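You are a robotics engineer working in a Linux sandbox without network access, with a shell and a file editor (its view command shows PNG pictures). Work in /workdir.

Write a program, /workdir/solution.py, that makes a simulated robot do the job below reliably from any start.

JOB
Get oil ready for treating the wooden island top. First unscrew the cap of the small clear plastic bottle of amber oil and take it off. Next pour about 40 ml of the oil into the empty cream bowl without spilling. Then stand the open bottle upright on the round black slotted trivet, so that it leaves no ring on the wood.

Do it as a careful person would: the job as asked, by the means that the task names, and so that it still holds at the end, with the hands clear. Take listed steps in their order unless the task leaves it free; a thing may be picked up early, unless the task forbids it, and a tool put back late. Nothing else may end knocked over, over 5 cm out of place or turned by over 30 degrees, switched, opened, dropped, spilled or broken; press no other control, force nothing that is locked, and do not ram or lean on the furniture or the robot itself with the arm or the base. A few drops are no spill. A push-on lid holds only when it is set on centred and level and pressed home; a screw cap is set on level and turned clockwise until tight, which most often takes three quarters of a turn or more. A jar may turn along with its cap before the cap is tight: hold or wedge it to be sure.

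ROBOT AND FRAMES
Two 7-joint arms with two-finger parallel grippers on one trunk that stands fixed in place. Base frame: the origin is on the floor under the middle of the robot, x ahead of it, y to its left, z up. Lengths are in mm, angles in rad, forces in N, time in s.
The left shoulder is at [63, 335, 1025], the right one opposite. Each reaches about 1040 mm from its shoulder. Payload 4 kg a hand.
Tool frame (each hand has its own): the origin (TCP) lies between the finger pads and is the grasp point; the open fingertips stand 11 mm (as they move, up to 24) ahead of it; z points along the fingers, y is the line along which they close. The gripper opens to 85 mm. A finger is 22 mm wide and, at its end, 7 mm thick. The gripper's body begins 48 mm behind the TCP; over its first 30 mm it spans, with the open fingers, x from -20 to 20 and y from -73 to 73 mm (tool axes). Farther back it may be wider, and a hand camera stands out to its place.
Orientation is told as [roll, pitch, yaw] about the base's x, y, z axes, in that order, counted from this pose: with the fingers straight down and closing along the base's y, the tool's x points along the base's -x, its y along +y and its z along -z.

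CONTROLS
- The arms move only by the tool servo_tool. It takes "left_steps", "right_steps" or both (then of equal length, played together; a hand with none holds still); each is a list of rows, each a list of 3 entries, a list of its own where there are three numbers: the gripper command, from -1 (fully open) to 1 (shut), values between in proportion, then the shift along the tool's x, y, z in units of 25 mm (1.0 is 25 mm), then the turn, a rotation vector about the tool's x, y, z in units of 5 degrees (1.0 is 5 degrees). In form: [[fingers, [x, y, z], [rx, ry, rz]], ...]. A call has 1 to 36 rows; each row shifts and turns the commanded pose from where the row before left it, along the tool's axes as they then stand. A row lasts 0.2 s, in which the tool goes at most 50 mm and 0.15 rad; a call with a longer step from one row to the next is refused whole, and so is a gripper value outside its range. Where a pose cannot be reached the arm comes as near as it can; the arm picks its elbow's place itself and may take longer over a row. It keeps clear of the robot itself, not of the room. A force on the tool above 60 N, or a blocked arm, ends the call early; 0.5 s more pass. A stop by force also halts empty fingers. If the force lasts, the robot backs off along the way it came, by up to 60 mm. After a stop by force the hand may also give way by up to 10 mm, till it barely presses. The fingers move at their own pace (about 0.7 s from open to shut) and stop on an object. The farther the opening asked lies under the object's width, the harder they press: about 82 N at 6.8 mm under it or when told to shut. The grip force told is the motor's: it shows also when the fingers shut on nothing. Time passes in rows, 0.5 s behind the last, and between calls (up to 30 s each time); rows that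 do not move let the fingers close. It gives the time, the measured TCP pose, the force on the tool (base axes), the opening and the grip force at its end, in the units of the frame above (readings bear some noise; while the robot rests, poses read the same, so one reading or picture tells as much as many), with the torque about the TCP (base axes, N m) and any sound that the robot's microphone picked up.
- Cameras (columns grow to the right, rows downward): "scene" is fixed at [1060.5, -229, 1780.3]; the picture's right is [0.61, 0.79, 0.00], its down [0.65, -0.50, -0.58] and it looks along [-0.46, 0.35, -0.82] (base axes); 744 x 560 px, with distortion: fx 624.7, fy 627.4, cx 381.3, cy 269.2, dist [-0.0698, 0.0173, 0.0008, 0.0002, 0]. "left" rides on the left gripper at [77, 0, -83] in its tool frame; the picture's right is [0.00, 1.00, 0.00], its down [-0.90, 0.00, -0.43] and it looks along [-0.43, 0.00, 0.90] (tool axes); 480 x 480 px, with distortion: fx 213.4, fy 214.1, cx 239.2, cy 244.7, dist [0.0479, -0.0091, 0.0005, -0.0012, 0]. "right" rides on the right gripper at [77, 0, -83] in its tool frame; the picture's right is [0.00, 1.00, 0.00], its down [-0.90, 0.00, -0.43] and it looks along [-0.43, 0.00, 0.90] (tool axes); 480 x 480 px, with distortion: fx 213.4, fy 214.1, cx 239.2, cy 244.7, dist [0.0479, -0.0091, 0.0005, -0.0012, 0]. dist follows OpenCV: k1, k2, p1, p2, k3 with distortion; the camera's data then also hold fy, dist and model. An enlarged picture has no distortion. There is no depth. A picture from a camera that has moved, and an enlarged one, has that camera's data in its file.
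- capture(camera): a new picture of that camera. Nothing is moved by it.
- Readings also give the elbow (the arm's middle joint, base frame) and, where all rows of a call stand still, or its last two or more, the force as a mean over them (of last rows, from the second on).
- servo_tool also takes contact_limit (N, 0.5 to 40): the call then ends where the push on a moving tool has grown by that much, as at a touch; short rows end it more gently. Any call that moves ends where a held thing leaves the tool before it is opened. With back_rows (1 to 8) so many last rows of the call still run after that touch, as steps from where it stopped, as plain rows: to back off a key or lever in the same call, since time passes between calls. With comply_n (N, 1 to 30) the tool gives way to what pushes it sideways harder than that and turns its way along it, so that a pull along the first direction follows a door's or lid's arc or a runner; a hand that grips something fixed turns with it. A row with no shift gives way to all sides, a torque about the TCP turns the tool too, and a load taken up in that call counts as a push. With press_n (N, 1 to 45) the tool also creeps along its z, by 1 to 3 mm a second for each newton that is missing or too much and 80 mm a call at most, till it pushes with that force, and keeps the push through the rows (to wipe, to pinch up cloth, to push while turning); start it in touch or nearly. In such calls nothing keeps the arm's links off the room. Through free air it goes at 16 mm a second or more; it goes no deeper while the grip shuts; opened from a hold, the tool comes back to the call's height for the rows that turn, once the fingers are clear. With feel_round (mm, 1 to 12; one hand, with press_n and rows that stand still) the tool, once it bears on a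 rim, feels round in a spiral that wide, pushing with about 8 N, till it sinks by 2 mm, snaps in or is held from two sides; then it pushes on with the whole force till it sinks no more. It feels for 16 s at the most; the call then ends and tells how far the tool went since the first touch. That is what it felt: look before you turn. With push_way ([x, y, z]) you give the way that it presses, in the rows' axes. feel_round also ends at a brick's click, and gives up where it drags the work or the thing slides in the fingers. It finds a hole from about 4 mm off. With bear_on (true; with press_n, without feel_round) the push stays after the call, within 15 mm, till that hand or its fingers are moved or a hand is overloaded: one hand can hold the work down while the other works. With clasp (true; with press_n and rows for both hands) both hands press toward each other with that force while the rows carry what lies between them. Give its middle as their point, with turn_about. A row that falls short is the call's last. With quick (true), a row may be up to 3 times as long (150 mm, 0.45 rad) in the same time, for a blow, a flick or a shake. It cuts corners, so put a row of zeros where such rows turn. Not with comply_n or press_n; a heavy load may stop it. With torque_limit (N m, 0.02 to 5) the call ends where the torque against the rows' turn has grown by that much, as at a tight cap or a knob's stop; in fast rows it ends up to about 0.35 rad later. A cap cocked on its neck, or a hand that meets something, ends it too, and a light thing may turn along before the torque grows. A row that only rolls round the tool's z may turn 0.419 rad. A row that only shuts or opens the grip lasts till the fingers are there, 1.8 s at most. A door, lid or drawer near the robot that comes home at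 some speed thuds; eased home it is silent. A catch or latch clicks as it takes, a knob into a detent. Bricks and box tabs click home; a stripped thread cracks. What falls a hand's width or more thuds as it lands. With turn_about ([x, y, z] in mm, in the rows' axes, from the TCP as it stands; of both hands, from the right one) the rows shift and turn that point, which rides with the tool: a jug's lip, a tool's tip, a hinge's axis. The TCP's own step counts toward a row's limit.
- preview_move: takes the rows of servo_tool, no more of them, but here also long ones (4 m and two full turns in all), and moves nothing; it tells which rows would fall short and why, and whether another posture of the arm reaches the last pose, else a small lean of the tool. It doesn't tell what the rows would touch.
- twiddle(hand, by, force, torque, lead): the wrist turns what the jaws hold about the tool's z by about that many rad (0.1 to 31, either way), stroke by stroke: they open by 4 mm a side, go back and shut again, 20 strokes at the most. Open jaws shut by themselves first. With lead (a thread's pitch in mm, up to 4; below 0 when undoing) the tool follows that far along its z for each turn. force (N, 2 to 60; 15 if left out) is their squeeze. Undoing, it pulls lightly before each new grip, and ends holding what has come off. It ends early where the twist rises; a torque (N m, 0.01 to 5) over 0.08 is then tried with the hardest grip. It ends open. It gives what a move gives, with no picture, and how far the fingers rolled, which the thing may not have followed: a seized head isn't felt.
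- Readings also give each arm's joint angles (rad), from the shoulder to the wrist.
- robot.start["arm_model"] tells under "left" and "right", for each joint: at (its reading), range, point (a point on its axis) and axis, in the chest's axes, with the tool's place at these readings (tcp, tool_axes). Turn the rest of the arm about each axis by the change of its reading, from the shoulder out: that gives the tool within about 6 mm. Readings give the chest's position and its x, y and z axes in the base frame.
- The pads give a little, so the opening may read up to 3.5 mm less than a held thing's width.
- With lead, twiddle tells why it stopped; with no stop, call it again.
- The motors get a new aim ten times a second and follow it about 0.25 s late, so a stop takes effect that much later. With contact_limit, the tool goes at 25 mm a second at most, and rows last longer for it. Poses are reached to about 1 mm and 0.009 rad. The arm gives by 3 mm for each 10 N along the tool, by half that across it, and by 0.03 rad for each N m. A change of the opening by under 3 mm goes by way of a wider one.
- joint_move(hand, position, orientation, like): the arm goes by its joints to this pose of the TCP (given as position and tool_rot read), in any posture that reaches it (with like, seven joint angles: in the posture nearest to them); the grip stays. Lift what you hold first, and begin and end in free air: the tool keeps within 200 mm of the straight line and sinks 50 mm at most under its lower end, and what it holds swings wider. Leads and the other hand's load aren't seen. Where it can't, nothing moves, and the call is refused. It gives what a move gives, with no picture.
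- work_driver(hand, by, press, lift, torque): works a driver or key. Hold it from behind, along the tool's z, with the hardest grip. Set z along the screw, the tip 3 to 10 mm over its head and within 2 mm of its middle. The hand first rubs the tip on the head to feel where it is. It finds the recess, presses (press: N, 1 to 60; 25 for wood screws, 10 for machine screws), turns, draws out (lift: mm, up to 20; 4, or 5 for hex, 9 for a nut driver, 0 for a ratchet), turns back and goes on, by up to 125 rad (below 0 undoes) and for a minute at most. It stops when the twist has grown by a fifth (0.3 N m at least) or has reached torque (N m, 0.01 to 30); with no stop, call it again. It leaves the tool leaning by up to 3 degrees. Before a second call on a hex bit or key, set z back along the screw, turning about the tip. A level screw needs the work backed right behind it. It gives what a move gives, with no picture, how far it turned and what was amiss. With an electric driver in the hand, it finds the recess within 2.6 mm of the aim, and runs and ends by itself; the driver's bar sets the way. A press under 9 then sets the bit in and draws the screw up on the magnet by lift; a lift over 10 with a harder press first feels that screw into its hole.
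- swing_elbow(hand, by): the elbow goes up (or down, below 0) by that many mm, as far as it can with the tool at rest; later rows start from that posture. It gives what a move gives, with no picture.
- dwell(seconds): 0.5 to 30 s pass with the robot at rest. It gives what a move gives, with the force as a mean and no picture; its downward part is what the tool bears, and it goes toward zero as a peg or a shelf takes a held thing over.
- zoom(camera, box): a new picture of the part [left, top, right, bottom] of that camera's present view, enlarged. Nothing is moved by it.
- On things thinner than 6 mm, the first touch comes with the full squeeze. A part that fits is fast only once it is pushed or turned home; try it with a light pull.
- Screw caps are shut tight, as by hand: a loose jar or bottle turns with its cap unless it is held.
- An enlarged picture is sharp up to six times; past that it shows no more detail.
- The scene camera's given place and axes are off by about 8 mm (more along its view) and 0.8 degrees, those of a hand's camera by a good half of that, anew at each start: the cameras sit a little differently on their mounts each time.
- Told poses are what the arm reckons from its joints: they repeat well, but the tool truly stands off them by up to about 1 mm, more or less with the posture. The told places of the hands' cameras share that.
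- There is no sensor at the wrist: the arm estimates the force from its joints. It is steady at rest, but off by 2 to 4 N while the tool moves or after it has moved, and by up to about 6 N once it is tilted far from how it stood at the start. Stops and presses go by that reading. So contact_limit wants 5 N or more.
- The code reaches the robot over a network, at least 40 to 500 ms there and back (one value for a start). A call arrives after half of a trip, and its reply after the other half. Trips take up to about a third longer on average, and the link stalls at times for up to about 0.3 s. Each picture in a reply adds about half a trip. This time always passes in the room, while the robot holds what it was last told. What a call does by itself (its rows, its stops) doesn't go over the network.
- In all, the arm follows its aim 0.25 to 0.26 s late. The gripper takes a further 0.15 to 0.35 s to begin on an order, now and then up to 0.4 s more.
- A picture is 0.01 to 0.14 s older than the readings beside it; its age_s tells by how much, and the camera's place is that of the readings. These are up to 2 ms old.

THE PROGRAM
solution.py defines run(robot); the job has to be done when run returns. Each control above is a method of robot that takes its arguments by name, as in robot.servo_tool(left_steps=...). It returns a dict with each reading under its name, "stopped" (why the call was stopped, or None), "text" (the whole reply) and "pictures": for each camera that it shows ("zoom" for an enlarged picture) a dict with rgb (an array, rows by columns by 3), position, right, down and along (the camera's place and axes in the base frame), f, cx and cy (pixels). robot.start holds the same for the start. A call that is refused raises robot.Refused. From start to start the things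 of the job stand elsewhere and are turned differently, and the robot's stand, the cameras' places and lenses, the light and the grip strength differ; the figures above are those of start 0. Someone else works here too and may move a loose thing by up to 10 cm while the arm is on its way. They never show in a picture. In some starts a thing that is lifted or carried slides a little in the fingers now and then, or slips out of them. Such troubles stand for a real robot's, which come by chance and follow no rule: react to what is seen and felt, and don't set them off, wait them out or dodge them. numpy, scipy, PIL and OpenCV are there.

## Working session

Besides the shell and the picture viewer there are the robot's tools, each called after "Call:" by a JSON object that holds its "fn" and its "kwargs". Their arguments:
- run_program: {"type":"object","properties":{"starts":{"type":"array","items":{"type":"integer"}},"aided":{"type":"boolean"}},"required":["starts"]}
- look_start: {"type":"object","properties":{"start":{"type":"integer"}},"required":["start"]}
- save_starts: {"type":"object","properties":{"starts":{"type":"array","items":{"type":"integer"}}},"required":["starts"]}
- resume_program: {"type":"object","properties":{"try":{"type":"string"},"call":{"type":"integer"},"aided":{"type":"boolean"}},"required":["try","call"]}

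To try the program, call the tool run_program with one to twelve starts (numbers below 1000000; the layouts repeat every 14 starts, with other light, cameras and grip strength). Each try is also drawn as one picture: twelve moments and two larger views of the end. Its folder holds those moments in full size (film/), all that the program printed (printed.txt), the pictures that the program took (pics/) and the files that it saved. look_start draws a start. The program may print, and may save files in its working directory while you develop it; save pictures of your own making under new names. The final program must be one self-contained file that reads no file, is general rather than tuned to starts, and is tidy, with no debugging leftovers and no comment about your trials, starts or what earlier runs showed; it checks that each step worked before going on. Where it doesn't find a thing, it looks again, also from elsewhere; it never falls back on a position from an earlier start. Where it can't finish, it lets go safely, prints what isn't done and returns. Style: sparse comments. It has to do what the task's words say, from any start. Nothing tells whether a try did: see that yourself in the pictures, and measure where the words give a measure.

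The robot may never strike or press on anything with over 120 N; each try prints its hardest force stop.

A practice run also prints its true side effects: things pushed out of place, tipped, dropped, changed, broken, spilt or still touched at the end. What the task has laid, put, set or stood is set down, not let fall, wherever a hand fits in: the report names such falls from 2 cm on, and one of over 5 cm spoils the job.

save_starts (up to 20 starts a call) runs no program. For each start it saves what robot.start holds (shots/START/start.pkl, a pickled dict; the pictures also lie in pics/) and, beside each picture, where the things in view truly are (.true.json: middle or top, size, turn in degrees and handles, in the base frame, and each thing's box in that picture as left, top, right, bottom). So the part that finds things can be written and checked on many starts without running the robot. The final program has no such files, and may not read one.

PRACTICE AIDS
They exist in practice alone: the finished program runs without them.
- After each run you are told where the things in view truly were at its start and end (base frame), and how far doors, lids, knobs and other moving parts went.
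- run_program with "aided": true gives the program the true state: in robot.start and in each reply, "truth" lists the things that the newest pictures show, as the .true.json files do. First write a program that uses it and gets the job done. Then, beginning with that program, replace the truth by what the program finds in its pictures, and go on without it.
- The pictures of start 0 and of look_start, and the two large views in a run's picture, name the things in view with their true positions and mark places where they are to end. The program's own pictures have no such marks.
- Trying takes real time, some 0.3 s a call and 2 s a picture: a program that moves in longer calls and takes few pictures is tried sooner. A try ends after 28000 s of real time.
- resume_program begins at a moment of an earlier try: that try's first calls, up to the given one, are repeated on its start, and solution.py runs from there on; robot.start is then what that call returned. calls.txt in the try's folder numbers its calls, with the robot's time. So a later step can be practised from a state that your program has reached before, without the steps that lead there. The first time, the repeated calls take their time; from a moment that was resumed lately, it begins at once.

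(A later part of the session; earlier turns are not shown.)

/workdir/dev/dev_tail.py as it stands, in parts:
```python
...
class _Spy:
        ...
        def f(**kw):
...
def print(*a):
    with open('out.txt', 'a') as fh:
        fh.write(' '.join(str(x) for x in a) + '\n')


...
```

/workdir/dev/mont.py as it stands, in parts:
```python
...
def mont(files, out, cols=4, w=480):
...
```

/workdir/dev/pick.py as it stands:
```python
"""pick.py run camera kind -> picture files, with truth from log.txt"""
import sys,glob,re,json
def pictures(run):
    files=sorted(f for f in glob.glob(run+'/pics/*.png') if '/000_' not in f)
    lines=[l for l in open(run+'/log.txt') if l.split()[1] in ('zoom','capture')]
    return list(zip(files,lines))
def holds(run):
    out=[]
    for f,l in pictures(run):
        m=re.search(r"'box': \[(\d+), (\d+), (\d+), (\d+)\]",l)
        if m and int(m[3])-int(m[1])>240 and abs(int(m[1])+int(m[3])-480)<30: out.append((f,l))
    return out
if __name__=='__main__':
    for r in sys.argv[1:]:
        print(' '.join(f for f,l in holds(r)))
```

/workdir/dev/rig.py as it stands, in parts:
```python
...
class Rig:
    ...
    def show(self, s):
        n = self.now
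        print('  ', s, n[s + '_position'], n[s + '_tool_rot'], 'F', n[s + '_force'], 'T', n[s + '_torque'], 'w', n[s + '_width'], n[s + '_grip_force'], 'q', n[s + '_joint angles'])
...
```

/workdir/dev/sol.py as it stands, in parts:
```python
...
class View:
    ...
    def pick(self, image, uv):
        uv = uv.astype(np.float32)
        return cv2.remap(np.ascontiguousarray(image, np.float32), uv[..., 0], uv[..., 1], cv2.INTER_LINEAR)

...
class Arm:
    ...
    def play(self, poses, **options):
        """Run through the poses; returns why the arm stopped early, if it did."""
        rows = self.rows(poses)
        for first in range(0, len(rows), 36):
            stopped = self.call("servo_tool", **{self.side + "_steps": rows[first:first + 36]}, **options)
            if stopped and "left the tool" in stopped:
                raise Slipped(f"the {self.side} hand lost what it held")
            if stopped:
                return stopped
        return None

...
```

Call:
{"fn": "run_program", "kwargs": {"starts": [19,14,15,16,17,18,20,21,22,23,24,26], "aided": true}}

```text
start 19: the program ran to its end; ended at 226 s after 101 calls; force stops 0; side effects: block oil was dropped, not set down; block oil bottle was let fall 7 cm into its place; picture: runs/015_start19/film.png
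truly, at the start (base frame, mm): block oil bottle middle [758.0, -54.0, 989.0], turned 84.0 degrees; prep bowl middle [685.0, 187.0, 949.0], turned 126.0 degrees; trivet top [940.0, -305.0, 933.0], turned -179.0 degrees; lid middle [758.0, -54.0, 1058.0], turned 84.0 degrees
truly, at the end (base frame, mm): block oil bottle middle [938.0, -468.0, 1007.0], turned 73.0 degrees; prep bowl middle [685.0, 187.0, 949.0], turned 126.0 degrees; trivet top [940.0, -305.0, 933.0], turned -179.0 degrees; kitchen scale middle [959.0, -500.0, 924.0], turned 90.0 degrees; kitchen scale tare button middle [1045.0, -445.0, 934.0], slid to -0.0 (shut 0.0, open 2.0); trivet middle [940.0, -305.0, 924.0], turned -179.0 degrees; wooden spatula middle [793.0, -678.0, 1051.0], turned 78.0 degrees; turner middle [769.0, -652.0, 1063.0], turned 90.0 degrees; wooden spoon middle [739.0, -430.0, 923.0], turned 92.0 degrees; slotted spoon middle [748.0, -669.0, 1061.0], turned 97.0 degrees; slice of bread middle [960.0, -721.0, 928.0]; side plate middle [959.0, -720.0, 925.0], turned 0.0 degrees; saucepan lid middle [1228.0, -422.0, 1030.0], turned -110.0 degrees; saucepan middle [1200.0, -500.0, 964.0], turned -110.0 degrees; utensil crock middle [769.0, -710.0, 988.0], turned 0.0 degrees; lid middle [696.0, 380.0, 923.0], turned -52.0 degrees
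truly, parts that move: gadget drawer slides from 0 (shut) to 470 (open) mm: 0 at the start, 0 to 0 on the way, 0 at the end; kitchen scale tare button slides from 0 (shut) to 2 (open) mm: -0 at the start, -0 to -0 on the way, -0 at the end
EXC oses)
  File "solution.py", line 455, in play
    raise Slipped(f"the {self.side} hand lost what it held")
<run_path>.Slipped: the right hand lost what it held

start 14: the program ran to its end; ended at 161 s after 87 calls; force stops 0; side effects: block oil is still touched; picture: runs/015_start14/film.png
truly, at the start (base frame, mm): block oil bottle middle [705.0, 40.0, 989.0], turned 25.0 degrees; prep bowl middle [792.0, 242.0, 949.0], turned 68.0 degrees; trivet top [817.0, -116.0, 933.0], turned -90.0 degrees; lid middle [705.0, 40.0, 1058.0], turned 25.0 degrees
truly, at the end (base frame, mm): block oil bottle middle [705.0, 398.0, 1090.0], turned 44.0 degrees; prep bowl middle [792.0, 242.0, 949.0], turned 68.0 degrees; trivet top [817.0, -116.0, 933.0], turned -90.0 degrees; lid middle [686.0, -376.0, 923.0], turned 174.0 degrees; gadget drawer middle [806.0, 146.0, 769.0], slid to 0.0 (shut 0.0, open 470.0); wooden spoon middle [780.0, -380.0, 923.0], turned 92.0 degrees
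truly, parts that move: gadget drawer slides from 0 (shut) to 470 (open) mm: 0 at the start, 0 to 0 on the way, 0 at the end; cloth drawer slides from 0 (shut) to 470 (open) mm: 0 at the start, 0 to 0 on the way, 0 at the end

start 15: the program ran to its end; ended at 261 s after 117 calls; force stops 0; side effects: none; picture: runs/015_start15/film.png
truly, at the start (base frame, mm): block oil bottle middle [791.0, 75.0, 989.0], turned 22.0 degrees; prep bowl middle [742.0, 266.0, 949.0], turned 129.0 degrees; trivet top [829.0, -95.0, 933.0], turned 172.0 degrees
truly, at the end (base frame, mm): block oil bottle middle [833.0, -89.0, 1007.0], turned 15.0 degrees; prep bowl middle [742.0, 266.0, 949.0], turned 129.0 degrees; trivet top [829.0, -95.0, 933.0], turned 172.0 degrees; trivet middle [829.0, -95.0, 924.0], turned 172.0 degrees; lid middle [715.0, -240.0, 923.0], turned 166.0 degrees; wooden spoon middle [777.0, -430.0, 923.0], turned 92.0 degrees; egg bowl middle [1107.0, 10.0, 949.0], turned 0.0 degrees; egg middle [1111.0, -9.0, 943.0], turned -132.0 degrees
truly, parts that move: gadget drawer slides from 0 (shut) to 470 (open) mm: 0 at the start, 0 to 0 on the way, 0 at the end

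start 16: the program ran to its end; ended at 214 s after 101 calls; force stops 0; side effects: none; picture: runs/015_start16/film.png
truly, at the start (base frame, mm): block oil bottle middle [865.0, -81.0, 989.0], turned 175.0 degrees; prep bowl middle [758.0, 234.0, 949.0], turned 123.0 degrees; trivet top [836.0, -236.0, 933.0], turned -16.0 degrees
truly, at the end (base frame, mm): block oil bottle middle [836.0, -238.0, 1007.0], turned 167.0 degrees; prep bowl middle [758.0, 234.0, 949.0], turned 123.0 degrees; trivet top [836.0, -236.0, 933.0], turned -16.0 degrees; trivet middle [836.0, -236.0, 924.0], turned -16.0 degrees; lid middle [628.0, -377.0, 923.0], turned -39.0 degrees; wooden spoon middle [680.0, -399.0, 923.0], turned 92.0 degrees; turner middle [710.0, -621.0, 1063.0], turned 90.0 degrees; slotted spoon middle [689.0, -638.0, 1061.0], turned 97.0 degrees; wooden spatula middle [734.0, -647.0, 1051.0], turned 78.0 degrees; utensil crock middle [710.0, -679.0, 988.0], turned 0.0 degrees; kitchen scale middle [900.0, -469.0, 924.0], turned 90.0 degrees; egg middle [1014.0, 22.0, 943.0], turned -132.0 degrees; egg bowl middle [1010.0, 41.0, 949.0], turned 0.0 degrees; egg middle [1014.0, 65.0, 944.0], turned -160.0 degrees; kitchen scale tare button middle [986.0, -414.0, 934.0], slid to -0.0 (shut 0.0, open 2.0)
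truly, parts that move: gadget drawer slides from 0 (shut) to 470 (open) mm: 0 at the start, 0 to 0 on the way, 0 at the end; kitchen scale tare button slides from 0 (shut) to 2 (open) mm: -0 at the start, -0 to -0 on the way, -0 at the end

start 17: the program ran to its end; ended at 234 s after 96 calls; force stops 0; side effects: none; picture: runs/015_start17/film.png
truly, at the start (base frame, mm): block oil bottle middle [653.0, 59.0, 989.0], turned 127.0 degrees; prep bowl middle [807.0, 292.0, 949.0], turned 112.0 degrees; trivet top [864.0, -102.0, 933.0], turned -43.0 degrees; lid middle [653.0, 59.0, 1058.0], turned 127.0 degrees
truly, at the end (base frame, mm): block oil bottle middle [862.0, -100.0, 1007.0], turned 141.0 degrees; prep bowl middle [807.0, 292.0, 949.0], turned 112.0 degrees; trivet top [864.0, -102.0, 933.0], turned -43.0 degrees; trivet middle [864.0, -102.0, 924.0], turned -43.0 degrees; lid middle [703.0, -192.0, 923.0], turned -57.0 degrees; wooden spoon middle [768.0, -430.0, 923.0], turned 92.0 degrees; gadget drawer middle [806.0, 96.0, 769.0], slid to 0.0 (shut 0.0, open 470.0); egg bowl middle [1098.0, 10.0, 949.0], turned 0.0 degrees; egg middle [1102.0, -9.0, 943.0], turned -132.0 degrees; egg middle [1102.0, 34.0, 944.0], turned -160.0 degrees; turner middle [798.0, -652.0, 1063.0], turned 90.0 degrees; slotted spoon middle [777.0, -669.0, 1061.0], turned 97.0 degrees; kitchen scale middle [988.0, -500.0, 924.0], turned 90.0 degrees
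truly, parts that move: gadget drawer slides from 0 (shut) to 470 (open) mm: 0 at the start, 0 to 0 on the way, 0 at the end; cloth drawer slides from 0 (shut) to 470 (open) mm: 0 at the start, 0 to 0 on the way, 0 at the end; kitchen scale tare button slides from 0 (shut) to 2 (open) mm: -0 at the start, -0 to -0 on the way, -0 at the end

start 18: the program ran to its end; ended at 271 s after 115 calls; force stops 0; side effects: none; picture: runs/015_start18/film.png
truly, at the start (base frame, mm): block oil bottle middle [752.0, -106.0, 989.0], turned 88.0 degrees; prep bowl middle [930.0, 343.0, 949.0], turned 67.0 degrees; trivet top [945.0, -219.0, 933.0], turned 169.0 degrees; lid middle [752.0, -106.0, 1058.0], turned 88.0 degrees
truly, at the end (base frame, mm): block oil bottle middle [928.0, -208.0, 1007.0], turned 90.0 degrees; prep bowl middle [930.0, 343.0, 949.0], turned 67.0 degrees; trivet top [945.0, -219.0, 933.0], turned 169.0 degrees; lid middle [696.0, -148.0, 923.0], turned -101.0 degrees; wooden spoon middle [774.0, -430.0, 923.0], turned 92.0 degrees; trivet middle [945.0, -219.0, 924.0], turned 169.0 degrees; turner middle [804.0, -652.0, 1063.0], turned 90.0 degrees; slotted spoon middle [783.0, -669.0, 1061.0], turned 97.0 degrees; wooden spatula middle [828.0, -678.0, 1051.0], turned 78.0 degrees; kitchen scale middle [994.0, -500.0, 924.0], turned 90.0 degrees; egg middle [1108.0, -9.0, 943.0], turned -132.0 degrees; egg bowl middle [1104.0, 10.0, 949.0], turned 0.0 degrees; egg middle [1108.0, 34.0, 944.0], turned -160.0 degrees; kitchen scale tare button middle [1080.0, -445.0, 934.0], slid to -0.0 (shut 0.0, open 2.0); utensil crock middle [804.0, -710.0, 988.0], turned 0.0 degrees; cloth drawer middle [810.0, -532.0, 770.0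], slid to 0.0 (shut 0.0, open 470.0)
truly, parts that move: gadget drawer slides from 0 (shut) to 470 (open) mm: 0 at the start, 0 to 0 on the way, 0 at the end; cloth drawer slides from 0 (shut) to 470 (open) mm: 0 at the start, 0 to 0 on the way, 0 at the end; kitchen scale tare button slides from 0 (shut) to 2 (open) mm: -0 at the start, -0 to -0 on the way, -0 at the end

start 20: the program ran to its end; ended at 239 s after 99 calls; force stops 0; side effects: none; picture: runs/015_start20/film.png
truly, at the start (base frame, mm): block oil bottle middle [660.0, 202.0, 989.0], turned -129.0 degrees; prep bowl middle [853.0, 378.0, 949.0], turned 57.0 degrees; trivet top [674.0, -98.0, 933.0], turned 73.0 degrees; lid middle [660.0, 202.0, 1058.0], turned -129.0 degrees; trivet middle [674.0, -98.0, 924.0], turned 73.0 degrees
truly, at the end (base frame, mm): block oil bottle middle [675.0, -97.0, 1007.0], turned -139.0 degrees; prep bowl middle [853.0, 378.0, 949.0], turned 57.0 degrees; trivet top [674.0, -98.0, 933.0], turned 73.0 degrees; trivet middle [674.0, -98.0, 924.0], turned 73.0 degrees; wooden spoon middle [639.0, -380.0, 923.0], turned 92.0 degrees; lid middle [684.0, -327.0, 923.0], turned 37.0 degrees; turner middle [669.0, -602.0, 1063.0], turned 90.0 degrees; slotted spoon middle [648.0, -619.0, 1061.0], turned 97.0 degrees
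truly, parts that move: gadget drawer slides from 0 (shut) to 470 (open) mm: 0 at the start, 0 to 0 on the way, 0 at the end; kitchen scale tare button slides from 0 (shut) to 2 (open) mm: -0 at the start, -0 to -0 on the way, -0 at the end; cloth drawer slides from 0 (shut) to 470 (open) mm: 0 at the start, 0 to 0 on the way, 0 at the end

start 21: the program ran to its end; ended at 245 s after 101 calls; force stops 0; side effects: none; picture: runs/015_start21/film.png
truly, at the start (base frame, mm): block oil bottle middle [792.0, 56.0, 989.0], turned 90.0 degrees; prep bowl middle [768.0, 413.0, 949.0], turned -23.0 degrees; trivet top [771.0, -254.0, 933.0], turned -25.0 degrees
truly, at the end (base frame, mm): block oil bottle middle [771.0, -255.0, 1007.0], turned 66.0 degrees; prep bowl middle [768.0, 413.0, 949.0], turned -23.0 degrees; trivet top [771.0, -254.0, 933.0], turned -25.0 degrees; lid middle [674.0, -73.0, 923.0], turned -104.0 degrees; trivet middle [771.0, -254.0, 924.0], turned -25.0 degrees; wooden spoon middle [605.0, -430.0, 923.0], turned 92.0 degrees; turner middle [635.0, -652.0, 1063.0], turned 90.0 degrees; slotted spoon middle [614.0, -669.0, 1061.0], turned 97.0 degrees; wooden spatula middle [659.0, -678.0, 1051.0], turned 78.0 degrees; kitchen scale middle [825.0, -500.0, 924.0], turned 90.0 degrees; egg middle [939.0, -9.0, 943.0], turned -132.0 degrees; egg bowl middle [935.0, 10.0, 949.0], turned 0.0 degrees; egg middle [939.0, 34.0, 944.0], turned -160.0 degrees; utensil crock middle [635.0, -710.0, 988.0], turned 0.0 degrees; kitchen scale tare button middle [911.0, -445.0, 934.0], slid to -0.0 (shut 0.0, open 2.0)
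truly, parts that move: gadget drawer slides from 0 (shut) to 470 (open) mm: 0 at the start, 0 to 0 on the way, 0 at the end; kitchen scale tare button slides from 0 (shut) to 2 (open) mm: -0 at the start, -0 to -0 on the way, -0 at the end

start 22: the program ran to its end; ended at 261 s after 110 calls; force stops 0; side effects: none; picture: runs/015_start22/film.png
truly, at the start (base frame, mm): block oil bottle middle [661.0, 11.0, 989.0], turned 48.0 degrees; prep bowl middle [793.0, 387.0, 949.0], turned 113.0 degrees; trivet top [821.0, -220.0, 933.0], turned 31.0 degrees; lid middle [661.0, 11.0, 1058.0], turned 48.0 degrees
truly, at the end (base frame, mm): block oil bottle middle [817.0, -219.0, 1007.0], turned 55.0 degrees; prep bowl middle [793.0, 387.0, 949.0], turned 113.0 degrees; trivet top [821.0, -220.0, 933.0], turned 31.0 degrees; trivet middle [821.0, -220.0, 924.0], turned 31.0 degrees; wooden spoon middle [646.0, -380.0, 923.0], turned 92.0 degrees; lid middle [694.0, -332.0, 923.0], turned -148.0 degrees; turner middle [676.0, -602.0, 1063.0], turned 90.0 degrees; slotted spoon middle [655.0, -619.0, 1061.0], turned 97.0 degrees; wooden spatula middle [700.0, -628.0, 1051.0], turned 78.0 degrees; kitchen scale middle [866.0, -450.0, 924.0], turned 90.0 degrees; utensil crock middle [676.0, -660.0, 988.0], turned 0.0 degrees; egg middle [980.0, 41.0, 943.0], turned -132.0 degrees; egg bowl middle [976.0, 60.0, 949.0], turned 0.0 degrees; kitchen scale tare button middle [952.0, -395.0, 934.0], slid to -0.0 (shut 0.0, open 2.0); egg middle [980.0, 84.0, 944.0], turned -160.0 degrees
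truly, parts that move: gadget drawer slides from 0 (shut) to 470 (open) mm: 0 at the start, 0 to 0 on the way, 0 at the end; kitchen scale tare button slides from 0 (shut) to 2 (open) mm: -0 at the start, -0 to -0 on the way, -0 at the end; cloth drawer slides from 0 (shut) to 470 (open) mm: 0 at the start, 0 to 0 on the way, 0 at the end

start 23: the program ran to its end; ended at 278 s after 129 calls; force stops 0; side effects: none; picture: runs/015_start23/film.png
truly, at the start (base frame, mm): block oil bottle middle [500.0, -2.0, 989.0], turned -169.0 degrees; prep bowl middle [746.0, 212.0, 949.0], turned 35.0 degrees; trivet top [661.0, -223.0, 933.0], turned -67.0 degrees; lid middle [500.0, -2.0, 1058.0], turned -169.0 degrees; wooden spoon middle [481.0, -430.0, 923.0], turned 92.0 degrees; trivet middle [661.0, -223.0, 924.0], turned -67.0 degrees
truly, at the end (base frame, mm): block oil bottle middle [498.0, -1.0, 989.0], turned -177.0 degrees; prep bowl middle [746.0, 212.0, 949.0], turned 35.0 degrees; trivet top [661.0, -223.0, 933.0], turned -67.0 degrees; lid middle [632.0, -16.0, 923.0], turned 55.0 degrees; wooden spoon middle [481.0, -430.0, 923.0], turned 92.0 degrees; trivet middle [661.0, -223.0, 924.0], turned -67.0 degrees; egg middle [815.0, 34.0, 944.0], turned -160.0 degrees; egg bowl middle [811.0, 10.0, 949.0], turned 0.0 degrees; egg middle [815.0, -9.0, 943.0], turned -132.0 degrees; turner middle [511.0, -652.0, 1063.0], turned 90.0 degrees; slotted spoon middle [490.0, -669.0, 1061.0], turned 97.0 degrees; wooden spatula middle [535.0, -678.0, 1051.0], turned 78.0 degrees; kitchen scale middle [701.0, -500.0, 924.0], turned 90.0 degrees; kitchen scale tare button middle [787.0, -445.0, 934.0], slid to -0.0 (shut 0.0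, open 2.0); utensil crock middle [511.0, -710.0, 988.0], turned 0.0 degrees
truly, parts that move: gadget drawer slides from 0 (shut) to 470 (open) mm: 0 at the start, 0 to 0 on the way, 0 at the end; kitchen scale tare button slides from 0 (shut) to 2 (open) mm: -0 at the start, -0 to -0 on the way, -0 at the end

start 24: the program ran to its end; ended at 293 s after 139 calls; force stops 0; side effects: none; picture: runs/015_start24/film.png
truly, at the start (base frame, mm): block oil bottle middle [682.0, 154.0, 989.0], turned -47.0 degrees; prep bowl middle [692.0, 314.0, 949.0], turned -48.0 degrees; trivet top [740.0, -76.0, 933.0], turned 80.0 degrees; lid middle [682.0, 154.0, 1058.0], turned -47.0 degrees
truly, at the end (base frame, mm): block oil bottle middle [742.0, -75.0, 1007.0], turned -76.0 degrees; prep bowl middle [692.0, 314.0, 949.0], turned -48.0 degrees; trivet top [740.0, -76.0, 933.0], turned 80.0 degrees; trivet middle [740.0, -76.0, 924.0], turned 80.0 degrees; wooden spoon middle [680.0, -367.0, 923.0], turned 92.0 degrees; lid middle [720.0, -332.0, 923.0], turned 76.0 degrees; turner middle [710.0, -589.0, 1063.0], turned 90.0 degrees; slotted spoon middle [689.0, -606.0, 1061.0], turned 97.0 degrees; wooden spatula middle [734.0, -615.0, 1051.0], turned 78.0 degrees; gadget drawer middle [806.0, 96.0, 769.0], slid to 0.0 (shut 0.0, open 470.0)
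truly, parts that move: gadget drawer slides from 0 (shut) to 470 (open) mm: 0 at the start, 0 to 0 on the way, 0 at the end; kitchen scale tare button slides from 0 (shut) to 2 (open) mm: -0 at the start, -0 to -0 on the way, -0 at the end

start 26: the program ran to its end; ended at 266 s after 109 calls; force stops 0; side effects: none; picture: runs/015_start26/film.png
truly, at the start (base frame, mm): block oil bottle middle [693.0, -14.0, 989.0], turned 105.0 degrees; prep bowl middle [792.0, 234.0, 949.0], turned 170.0 degrees; trivet top [778.0, -250.0, 933.0], turned -14.0 degrees; lid middle [693.0, -14.0, 1058.0], turned 105.0 degrees
truly, at the end (base frame, mm): block oil bottle middle [777.0, -251.0, 1007.0], turned 95.0 degrees; prep bowl middle [792.0, 234.0, 949.0], turned 170.0 degrees; trivet top [778.0, -250.0, 933.0], turned -14.0 degrees; trivet middle [778.0, -250.0, 924.0], turned -14.0 degrees; wooden spoon middle [614.0, -430.0, 923.0], turned 92.0 degrees; lid middle [683.0, -353.0, 923.0], turned -108.0 degrees; turner middle [644.0, -652.0, 1063.0], turned 90.0 degrees; slotted spoon middle [623.0, -669.0, 1061.0], turned 97.0 degrees; wooden spatula middle [668.0, -678.0, 1051.0], turned 78.0 degrees; egg middle [948.0, -9.0, 943.0], turned -132.0 degrees; egg bowl middle [944.0, 10.0, 949.0], turned 0.0 degrees; kitchen scale middle [834.0, -500.0, 924.0], turned 90.0 degrees; egg middle [948.0, 34.0, 944.0], turned -160.0 degrees; utensil crock middle [644.0, -710.0, 988.0], turned 0.0 degrees; kitchen scale tare button middle [920.0, -445.0, 934.0], slid to -0.0 (shut 0.0, open 2.0)
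truly, parts that move: gadget drawer slides from 0 (shut) to 470 (open) mm: 0 at the start, 0 to 0 on the way, 0 at the end; kitchen scale tare button slides from 0 (shut) to 2 (open) mm: -0 at the start, -0 to -0 on the way, -0 at the end; cloth drawer slides from 0 (shut) to 470 (open) mm: 0 at the start, 0 to 0 on the way, 0 at the end
```

```bash
cd /workdir/dev; cat > show.sh <<'E'
#!/bin/bash
# show.sh run_folder : compact out.txt
grep -v "fit_bowl\|  pool\|truth" /workdir/runs/$1/out.txt | cut -c1-130 | sed 's/array//g; s/np.float64//; s/  */ /g' | awk '/ tilt /{printf "%s:%.1f%s ",($2==l?"":$2),$3,substr($4,1,1);l=$2;t=1;next} {if(t)print "";t=0;print}'
E
cat > brief.sh <<'E'
#!/bin/bash
for d in /workdir/runs/$1_start*; do n=${d##*/}; echo "$n looks=$(grep -c lookout $d/out.txt) tw=$(grep -c twiddle $d/out.txt) lasthold=$(grep hold\  $d/out.txt | tail -1 | sed 's/  */ /g' | cut -c7-32) | $(grep ' tilt ' $d/out.txt | awk '{v[$2]=$3; c[$2]++; if(!($2 in s)){s[$2]=1;o[n++]=$2}} END{for(i=0;i<n;i++) if(v[o[i]]!="0.0") printf "%s:%.1f(%d) ",o[i],v[o[i]],c[o[i]]}') | $(grep -v '^ \|holder' $d/out.txt | grep -v ^Done | cut -c1-100 | tr '\n' ';')"; done
E
chmod +x show.sh brief.sh; ./brief.sh 015; ./show.sh 015_start19 | tail -32; ./show.sh 015_start23 | tail -22
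```

```text
015_start14 looks=1 tw=1 lasthold=[ 61.8 0.7 -14.2] 12.5 ['0 |  | ABS [0.36, 0.84, 0.59, 0.39, 0.56, 0.67, 0.66, 0.7];REL [0.57, 0.75, 0.59, 0.35, 0.9, 0.64, 0.46, 0.75];SMALL [[0.0, 0.0], [0.0, 0.0], [0.58, 0.58], [0.0, 0.0], [0.69, 0.69], [0.0, 0.0]];
015_start15 looks=2 tw=1 lasthold=[ 61.4 1.7 -13. ] 11.7 ['0 | 82.42:7.2(10) 84.75:32.9(5) 85.43:38.6(4)  | 
015_start16 looks=1 tw=1 lasthold=[ 62.9 0.3 -12.5] 11.6 ['0 | 82.72:12.2(4) 84.87:35.1(5) 85.27:38.2(3)  | 
015_start17 looks=1 tw=1 lasthold=[ 63. 0.9 -12.9] 13.4 ['0. | 82.77:13.8(4) 85.25:37.4(6)  | 
015_start18 looks=1 tw=1 lasthold=[ 62.4 -0.3 -11.7] 11.9 [' | 82.63:7.4(10) 84.97:34.7(5) 85.54:39.2(4)  | 
015_start19 looks=1 tw=1 lasthold=[ 63.7 -1.9 -12. ] 11.0 [' | 82.47:10.6(5) 84.03:23.0(4)  | WEIGHED 0.0 47;WEIGHED 22.988151863125402 99;<run_path>.Slipped: the right hand lost what it held;;
015_start20 looks=1 tw=1 lasthold=[ 60. 0.1 -16.5] 14.2 ['0. | 82.55:17.2(4) 84.81:34.0(4) 85.34:38.7(3)  | 
015_start21 looks=1 tw=1 lasthold=[ 57.4 -0.7 -14.4] 10.6 [' | 82.91:15.8(5) 84.99:36.1(4) 85.34:37.4(3)  | 
015_start22 looks=4 tw=1 lasthold=[ 63.6 -1.6 -11.5] 12.3 [' | 82.30:7.9(3) 84.81:31.1(4) 85.57:35.9(3) 85.65:39.0(3)  | 
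015_start23 looks=2 tw=1 lasthold=[63.9 0.7 -9.7] 10.6 ['0.7 | 82.23:7.1(10) 84.74:36.1(8) 85.26:39.1(3)  | Stopped: the left arm fell short of [ 662. -221. 1076.]. Not done: stand the bottle on the trivet.;
015_start24 looks=3 tw=1 lasthold=[ 53.3 0.4 -15.6] 18.0 ['0 | 82.59:14.9(4) 84.68:18.5(3) 87.04:40.8(4)  | 
015_start26 looks=1 tw=1 lasthold=[ 61.3 0.3 -13.4] 13.1 ['0 | 82.29:10.9(4) 84.66:35.6(5) 85.24:37.0(3) 85.64:39.7(3)  | 
 cap spot [696. 380. 915.] True [696.1 380.4 940. ]
 hold [ 63.8 -2.2 -11.8] 11.5 ['0.73'] 53.2
 down True [0.5 0.2 0.3]
WEIGHED 0.0 47
 hold [ 63.8 -2. -11.7] 11.5 ['0.72'] 53.2
 hold [ 64.6 -2.1 -11.8] 11.2 ['0.90'] 53.2
 found cream bowl [680. 188. 915.]
 hold [ 63.5 -2.3 -11.9] 11.1 ['0.91'] 53.2
 hold [ 64. -0.6 -12. ] 11.3 ['0.94'] 53.2
78.11:0.0F 80.20:0.0F 82.47:5.9F :6.7F :6.9T :10.6F :10.6F 84.03:10.6T :14.5T :23.0F :23.0F 
 POURED 22.988151863125402 ((23.220685490775907), np.False_)
 hold [ 63.7 -1.9 -12. ] 11.0 ['0.75'] 53.2
 down True [ 1.5 -0.1 0.7]
WEIGHED 22.988151863125402 99
 File "solution.py", line 1124, in _run
 _weigh(job)
 ~~~~~~^^^^^
 File "solution.py", line 1108, in _weigh
 job.carry(h.tcp + 80 * UP)
 ~~~~~~~~~^^^^^^^^^^^^^^^^^
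 File "solution.py", line 635, in carry
 self.holder.move(point, axes, step=20, turn_step=0.07)
 ~~~~~~~~~~~~~~~~^^^^^^^^^^^^^^^^^^^^^^^^^^^^^^^^^^^^^^
 File "solution.py", line 476, in move
 self.follow(self.line(point, axes, **pace))
 ~~~~~~~~~~~^^^^^^^^^^^^^^^^^^^^^^^^^^^^^^^^
 File "solution.py", line 468, in follow
 stopped = self.play(poses)
 File "solution.py", line 455, in play
 raise Slipped(f"the {self.side} hand lost what it held")
<run_path>.Slipped: the right hand lost what it held

 cap [498.6 -2.9 914.2] 0.62
 hold [ 62.8 2.3 -10.2] 11.8 ['0.66'] 53.2
 hold [ 63.3 1.6 -11.5] 11.2 ['0.63'] 53.2
 hold [ 63.5 1.8 -13.1] 10.6 ['0.81'] 53.2
 twiddle it has come off its thread and is still held 29.2 3
 hold [ 64.4 1.7 -11.2] 10.4 ['0.30', '0.88'] 53.2
 hold [ 63.7 1.1 -11.7] 10.1 ['0.75'] 52.1
 cap spot [624. -20. 915.] True [624.9 -20.5 938.8]
 found cream bowl [744. 212. 915.]
 hold [ 64. 1.5 -12.2] 9.9 ['0.75'] 52.1
 hold [ 64.8 0.8 -10.9] 10.6 ['0.89'] 51.6
77.88:0.0F 80.26:0.0F 82.23:6.4F :7.0T :7.1T :7.0T :7.1T :7.1T :7.1T :7.1T :7.0T :7.1T 84.74:19.3T :22.0T :22.4T :35.7F :35.8F :36.0F :36.1F :36.1F 85.26:47.0T :38.9F :39.1F 
 POURED 39.12342509398783 ((39.03836911491837), np.False_)
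 hold [ 64.2 0.7 -11. ] 10.4 ['0.89'] 51.6
 found trivet [ 664. -220. 915.]
 fit_trivet [ 662.4 -221.7 917.6] 1.00
Stopped: the left arm fell short of [ 662. -221. 1076.]. Not done: stand the bottle on the trivet.
 hold [ 63.9 1. -11.6] 10.1 ['0.93'] 51.6
 found trivet [ 664. -220. 915.]
 fit_trivet [ 662.4 -222. 917.6] 1.00
 hold [63.9 0.7 -9.7] 10.6 ['0.78'] 51.6
 down True [-0.5 -0.5 -0.8]
```

```bash
cd /workdir/dev && ls ../runs/015_start19/pics | tr '\n' ' ' | cut -c1-700; echo; grep -n "^9[5-9] \|^10[0-9] " ../runs/015_start19/log.txt | cut -c1-220; echo; grep -v "zoom\|capture\|dwell" ../runs/015_start23/log.txt | sed 's/servo_tool//' | cut -c1-200 | tail -19 | head -9;  ./show.sh 015_start22 | head -30; ./show.sh 015_start24 | head -24
```

```text
000_left.json 000_left.png 000_right.json 000_right.png 000_scene.json 000_scene.png 009_right.json 009_right.png 010_zoom.json 010_zoom.png 012_zoom.json 012_zoom.png 015_zoom.json 015_zoom.png 017_zoom.json 017_zoom.png 019_zoom.json 019_zoom.png 022_zoom.json 022_zoom.png 024_zoom.json 024_zoom.png 027_zoom.json 027_zoom.png 034_zoom.json 034_zoom.png 039_zoom.json 039_zoom.png 042_left.json 042_left.png 054_zoom.json 054_zoom.png 060_zoom.json 060_zoom.png 064_zoom.json 064_zoom.png 067_zoom.json 067_zoom.png 069_zoom.json 069_zoom.png 070_zoom.json 070_zoom.png 072_zoom.json 072_zoom.png 075_zoom.json 075_zoom.png 076_zoom.json 076_zoom.png 081_zoom.json 081_zoom.png 084_zoom.json 084_z

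95:95 servo_tool t=212.7 right [934.3, -466.9, 1014.5] q=[-0.169, 0.937, -0.012, 1.325, 0.028, -0.497, -0.019] F=[0.5, 0.9, 0.1] w=53.2 None | []
96:96 servo_tool t=215.0 right [935.4, -466.7, 1000.2] q=[-0.164, 0.965, -0.007, 1.328, 0.026, -0.538, -0.014] F=[-0.3, 0.3, 1.2] w=53.2 stopped in row 7 (right hand): the force on the tool changed by as much as was aske
97:97 servo_tool t=216.5 right [935.3, -466.8, 1000.1] q=[-0.166, 0.965, -0.007, 1.328, 0.026, -0.538, -0.014] F=[0.2, 0.1, 1.3] w=84.8 None | []
98:98 dwell t=220.1 right [935.3, -466.8, 1000.2] q=[-0.164, 0.965, -0.005, 1.328, 0.026, -0.538, -0.014] F=[0.2, 0.3, 1.1] w=84.8 None | []
99:99 zoom {'camera': 'right', 'box': [202, 215, 303, 316]} [('block oil bottle', [937.0, -467.0, 1007.0], 0), ('lid', [696.0, 380.0, 923.0], 0)]
100:100 servo_tool t=222.9 right [934.6, -466.4, 1000.5] q=[-0.166, 0.962, -0.007, 1.33, 0.026, -0.534, -0.016] F=[0.7, 0.5, 2.5] w=53.2 None | []
101:101 servo_tool t=225.5 right [935.1, -466.4, 1079.6] q=[-0.166, 0.845, -0.01, 1.281, 0.028, -0.365, -0.016] F=[-0.1, 0.2, 1.3] w=46.8 stopped in row 4 (right hand): the held thing left the tool; the commanded pose is

96  t=218.1 left [771.6, 309.3, 1045.3] q=[2.855, -0.508, 2.822, 1.759, 0.07, -0.141, 1.698] F=[1.6, -0.2, -2.6] w=51.6 None | []
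103  t=234.6 left [755.8, 309.3, 1054.0] q=[2.834, -0.463, 2.794, 1.778, -0.089, -0.089, 1.536] F=[1.1, 1.1, -2.1] w=51.6 None | []
105  t=242.8 left [672.0, 375.4, 1080.4] q=[2.037, -0.738, 1.941, 2.258, -0.045, -0.792, 0.719] F=[2.0, 0.8, -1.4] w=51.6 None | []
107  t=247.2 right [430.1, -333.1, 1195.5] q=[0.527, -0.272, 0.363, 1.724, 0.188, 1.152, -0.182] F=[-0.7, 1.5, -0.4] w=84.8 None | []
108  t=252.8 left [515.0, -85.2, 1076.7] q=[2.997, -0.745, 1.946, 2.283, -0.297, -1.028, 0.822] F=[0.7, 1.3, -1.6] w=51.6 None | []
110  t=254.8 right [460.8, -319.2, 1185.5] q=[0.478, -0.426, 0.295, 2.114, 0.363, 0.52, -0.3] F=[-0.8, 0.7, 1.9] w=84.8 None | []
113  t=257.5 left [595.9, -158.1, 1076.4] q=[3.06, -1.196, 1.634, 1.937, -0.436, -1.04, 1.461] F=[2.5, -0.3, -0.4] w=51.6 None | ['left hand out of reach, approached as far as the arm can: row 7 (row 
114  t=258.3 right [460.9, -319.3, 1185.4] q=[0.478, -0.426, 0.295, 2.114, 0.361, 0.517, -0.3] F=[-0.6, 1.3, 2.2] w=84.8 None | []
115  t=259.3 right [461.7, -319.3, 1235.2] q=[0.504, -0.435, 0.286, 1.957, 0.326, 0.682, -0.264] F=[-0.8, 0.9, -0.2] w=84.8 None | []
holder left [664. 16. 915.] [804. 400. 915.] [ 828. -228. 915.] [([-11.6, 1.4, 5.7]), ([ 3.9, 2. , -4.4])]
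 lookout [664. 12. 915.] -13 -28 [788. 364. 915.]
 lookout [660. 12. 915.] -43 -28 [788. 364. 915.]
 lookout [664. 12. 915.] -13 -28 [788. 364. 915.]
 lookout [660. 12. 915.] -43 -28 [788. 364. 915.]
 cap [660.1 13.3 915.8] 0.90
 cap [662.5 11.4 914.1] 0.77
 cap [661.3 12.5 914.7] 0.89
 cap [661.7 12.1 914.3] 0.72
 cap [662.5 12.7 914.3] 0.71
 hold [ 63.7 -1.7 -11.5] 11.6 ['0.68'] 53.7
 hold [ 63.1 -1.4 -11.8] 11.5 ['0.72'] 53.7
 hold [ 63.7 -0.4 -11.3] 11.8 ['0.72'] 53.7
 twiddle it has come off its thread and is still held 29.2 3
 hold [ 63.3 -1.3 -10.9] 12.4 ['0.35', '0.87'] 53.7
 hold [ 63.4 -1.8 -11.7] 11.8 ['0.83'] 53.7
 cap spot [ 696. -332. 915.] True [ 695.2 -332.7 938.3]
 found cream bowl [788. 384. 915.]
 hold [ 63.7 -1.7 -12.1] 11.8 ['0.85'] 53.7
 hold [ 63. -0.8 -12. ] 11.7 ['0.83'] 53.7
78.07:0.0F 80.13:0.0F 82.30:7.0F :7.8F :7.9F 84.81:15.6T :19.7T :31.1F :31.1F 85.57:43.2T :36.0F :35.9F 85.65:47.7T :39.1F :39.0F 
 POURED 39.00276044146607 ((39.19188734092014), np.False_)
 hold [ 63.8 -1.9 -11.6] 12.1 ['0.87'] 53.2
 found trivet [ 816. -220. 915.]
 fit_trivet [ 818. -217.9 915. ] 1.00
 hold [ 63.6 -1.6 -11.5] 12.3 ['0.81'] 53.2
 fit_trivet [ 818.3 -218. 914. ] 0.71
 down True [ 0.9 0.2 -0.5]
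 fit_trivet [ 818.4 -218.1 913.7] 0.66
 standing [-0.5 0.1 -0.7] 0.91
holder left [700. 160. 915.] [708. 316. 915.] [752. -72. 915.] [([-4. , 6.4, -0.8]), ([-0.9, 3.1, 0.2])]
 lookout [676. 152. 915.] 5 -17 [692. 308. 915.]
 cap [680.3 152.6 916.2] 0.84
 cap [678.7 152.9 915.4] 0.81
 cap [679.9 153.1 914.6] 0.81
 cap [680.3 153.3 913.9] 0.81
 cap [680.6 152.1 914.2] 0.82
 hold [32.6 0.8 -7.8] 7.1 ['0.73'] 51.4
 lookout [676. 152. 915.] 4 -17 [692. 312. 915.]
 cap [680.3 151.7 915.4] 0.89
 cap [678.2 152. 915.2] 0.83
 cap [678.7 151.9 914.5] 0.81
 cap [679.4 152.2 914. ] 0.82
 cap [679.3 152. 913.9] 0.82
 hold [ 62.9 0.2 -12.1] 12.4 ['0.82'] 52.1
 hold [ 62.4 0.3 -11.9] 12.8 ['0.82'] 52.1
 hold [ 43. 0.3 -18.2] 14.4 ['0.90'] 51.4
 hold [ 43.3 0.9 -22. ] 14.4 ['0.64'] 51.4
 down True [ 1.4 0.4 -1.1]
 lookout [676. 152. 915.] 4 -17 [692. 312. 915.]
 cap [680.8 152.6 916.3] 0.90
 cap [680.5 153.6 914.9] 0.84
 cap [679.8 152.8 914.5] 0.81
 cap [680.6 153.2 913.9] 0.82
```

```bash
cd /workdir/dev && grep -v "zoom\|capture\|dwell" ../runs/015_start23/log.txt | grep " left \[" | sed 's/servo_tool//; s/F=.*//' | awk 'NR<=9 || NR>12 && NR<22' ; cat > joints.py <<'E'
import sys,glob,re,numpy as np
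np.set_printoptions(precision=1,suppress=True,linewidth=200)
for d in sorted(glob.glob('/workdir/runs/%s_start*'%sys.argv[1])):
    Q={'left':[],'right':[]}
    for l in list(open(d+'/log.txt'))[2:]:
        m=re.match(r'\d+ (\w+) t=\S+ (\w+) \[.*?\] q=(\[.*?\])',l)
        if m and m[1]=='servo_tool': Q[m[2]].append(eval(m[3]))
    print(d[-11:],*[(k[0],abs(np.array(q))[:,[0,2,4,6]].max(0),np.array(q)[:,1].min().round(2),np.array(q)[:,3].max().round(2)) for k,q in Q.items()])
E
python3 joints.py 015 | sed 's/array//g; s/np.float64//g'; sed -n 60,140p base.py
```

```text
1  t=3.6 left [337.1, 167.3, 1194.0] q=[0.546, 0.028, 0.023, 1.358, -0.003, 1.756, -0.003] 
4  t=13.2 left [518.6, -23.4, 1129.5] q=[1.026, 0.187, 0.449, 2.283, 0.157, -0.677, -0.182] 
5  t=14.0 left [518.8, -23.2, 1129.5] q=[1.026, 0.188, 0.447, 2.283, 0.155, -0.681, -0.18] 
6  t=16.9 left [354.2, 10.3, 1129.6] q=[1.843, 0.171, 0.319, 2.157, -1.782, -1.251, 0.869] 
8  t=22.1 left [457.0, 120.2, 1130.0] q=[2.03, -1.257, 1.119, 2.133, 0.812, 0.511, 0.258] 
11  t=25.0 left [464.4, 109.3, 1006.6] q=[2.059, -1.456, 1.525, 2.29, 1.086, 0.187, 0.375] 
13  t=26.7 left [484.9, 45.2, 991.2] q=[2.285, -1.246, 1.806, 2.26, 1.08, -0.194, 0.358] 
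15  t=28.1 left [499.6, -2.9, 980.1] q=[2.464, -1.169, 1.929, 2.201, 0.991, -0.325, 0.38] 
17  t=30.3 left [499.8, -2.5, 980.3] q=[2.464, -1.169, 1.929, 2.203, 0.99, -0.326, 0.38] 
32  t=84.0 left [666.3, 374.0, 1079.8] q=[2.026, -0.726, 1.946, 2.274, -0.017, -0.791, 0.689] 
45  t=104.3 left [673.8, 374.4, 1081.0] q=[2.051, -0.733, 1.96, 2.257, -0.028, -0.803, 0.696] 
47  t=110.3 left [757.1, 309.6, 1053.4] q=[2.82, -0.468, 2.78, 1.777, -0.091, -0.093, 1.541] 
50  t=112.8 left [762.2, 310.1, 1044.3] q=[2.829, -0.492, 2.791, 1.775, -0.026, -0.117, 1.604] 
51  t=114.5 left [763.9, 311.1, 1039.7] q=[2.826, -0.503, 2.789, 1.778, 0.003, -0.131, 1.627] 
54  t=120.9 left [766.7, 310.5, 1039.0] q=[2.861, -0.504, 2.829, 1.77, 0.01, -0.133, 1.649] 
57  t=127.4 left [769.4, 309.4, 1040.6] q=[2.836, -0.511, 2.8, 1.765, 0.049, -0.136, 1.67] 
78  t=177.3 left [770.7, 309.1, 1045.0] q=[2.878, -0.501, 2.848, 1.758, 0.049, -0.133, 1.691] 
89  t=202.4 left [770.7, 309.1, 1044.9] q=[2.841, -0.508, 2.806, 1.758, 0.072, -0.129, 1.693] 
015_start14 ('l', ([0.7, 0.4, 1.6, 0.4]), (0.14), (2.39)) ('r', ([0.9, 0.7, 0.5, 2.6]), (-0.34), (1.72))
015_start15 ('l', ([0.7, 0.5, 1.3, 0.9]), (0.3), (2.22)) ('r', ([1.5, 2.5, 1.8, 2.7]), (-0.28), (1.74))
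015_start16 ('l', ([0.6, 0.4, 0.8, 0.8]), (0.4), (2.2)) ('r', ([0.5, 0.6, 0.8, 2.7]), (-0.26), (1.72))
015_start17 ('l', ([0.6, 0.4, 1.5, 0.8]), (0.16), (2.36)) ('r', ([1.6, 2.5, 1.5, 2.7]), (-0.27), (1.74))
015_start18 ('l', ([0.6, 0.6, 1. , 0.9]), (0.37), (2.05)) ('r', ([1.6, 2.5, 1.7, 2.7]), (-0.25), (1.73))
015_start19 ('l', ([0.8, 0.8, 0.5, 2.8]), (-0.31), (2.05)) ('r', ([0.4, 0.3, 0.8, 0.9]), (0.26), (2.24))
015_start20 ('l', ([1.1, 1.2, 1.7, 0.9]), (0.19), (2.42)) ('r', ([0.8, 0.6, 0.4, 2.8]), (-0.32), (2.01))
015_start21 ('l', ([0.7, 0.5, 0.8, 0.8]), (0.34), (2.18)) ('r', ([1.6, 2.5, 1.5, 2.8]), (-0.32), (1.87))
015_start22 ('l', ([1.4, 0.7, 1.4, 0.8]), (0.15), (2.35)) ('r', ([0.6, 0.6, 0.8, 2.7]), (-0.27), (1.72))
015_start23 ('l', ([3.1, 2.8, 1.8, 1.7]), (-1.46), (2.29)) ('r', ([0.6, 0.4, 0.4, 2.7]), (-0.44), (2.11))
015_start24 ('l', ([1.4, 0.9, 1.3, 0.8]), (0.13), (2.41)) ('r', ([1.5, 2.5, 1.6, 2.8]), (-0.3), (1.87))
015_start26 ('l', ([0.9, 0.6, 1.6, 0.6]), (0.13), (2.35)) ('r', ([0.7, 0.8, 0.4, 2.8]), (-0.26), (1.91))
            e = np.r_[(p - tp) / 300, rotvec(r @ tr.T)]
            if np.abs(e).max() < 2e-3:
                return q
            j = np.vstack([np.cross(axs, tp - pts).T / 300, axs.T])
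            dq = j.T @ np.linalg.solve(j @ j.T + 2e-3 * np.eye(6), e)
            q = np.clip(q + dq * min(1, 0.4 / np.abs(dq).max()), self.lo + 0.03, self.hi - 0.03)
        return None
```

```bash
cd /workdir/dev && python3 - <<'E'
import pick, mont
fs=[f for f,l in pick.pictures('../runs/015_start19') if l.split()[0] in ('47','99')]
print(fs); mont.mont(fs,'/tmp/a.png',2,480)
E
```

```text
['../runs/015_start19/pics/060_zoom.png', '../runs/015_start19/pics/123_zoom.png']
```

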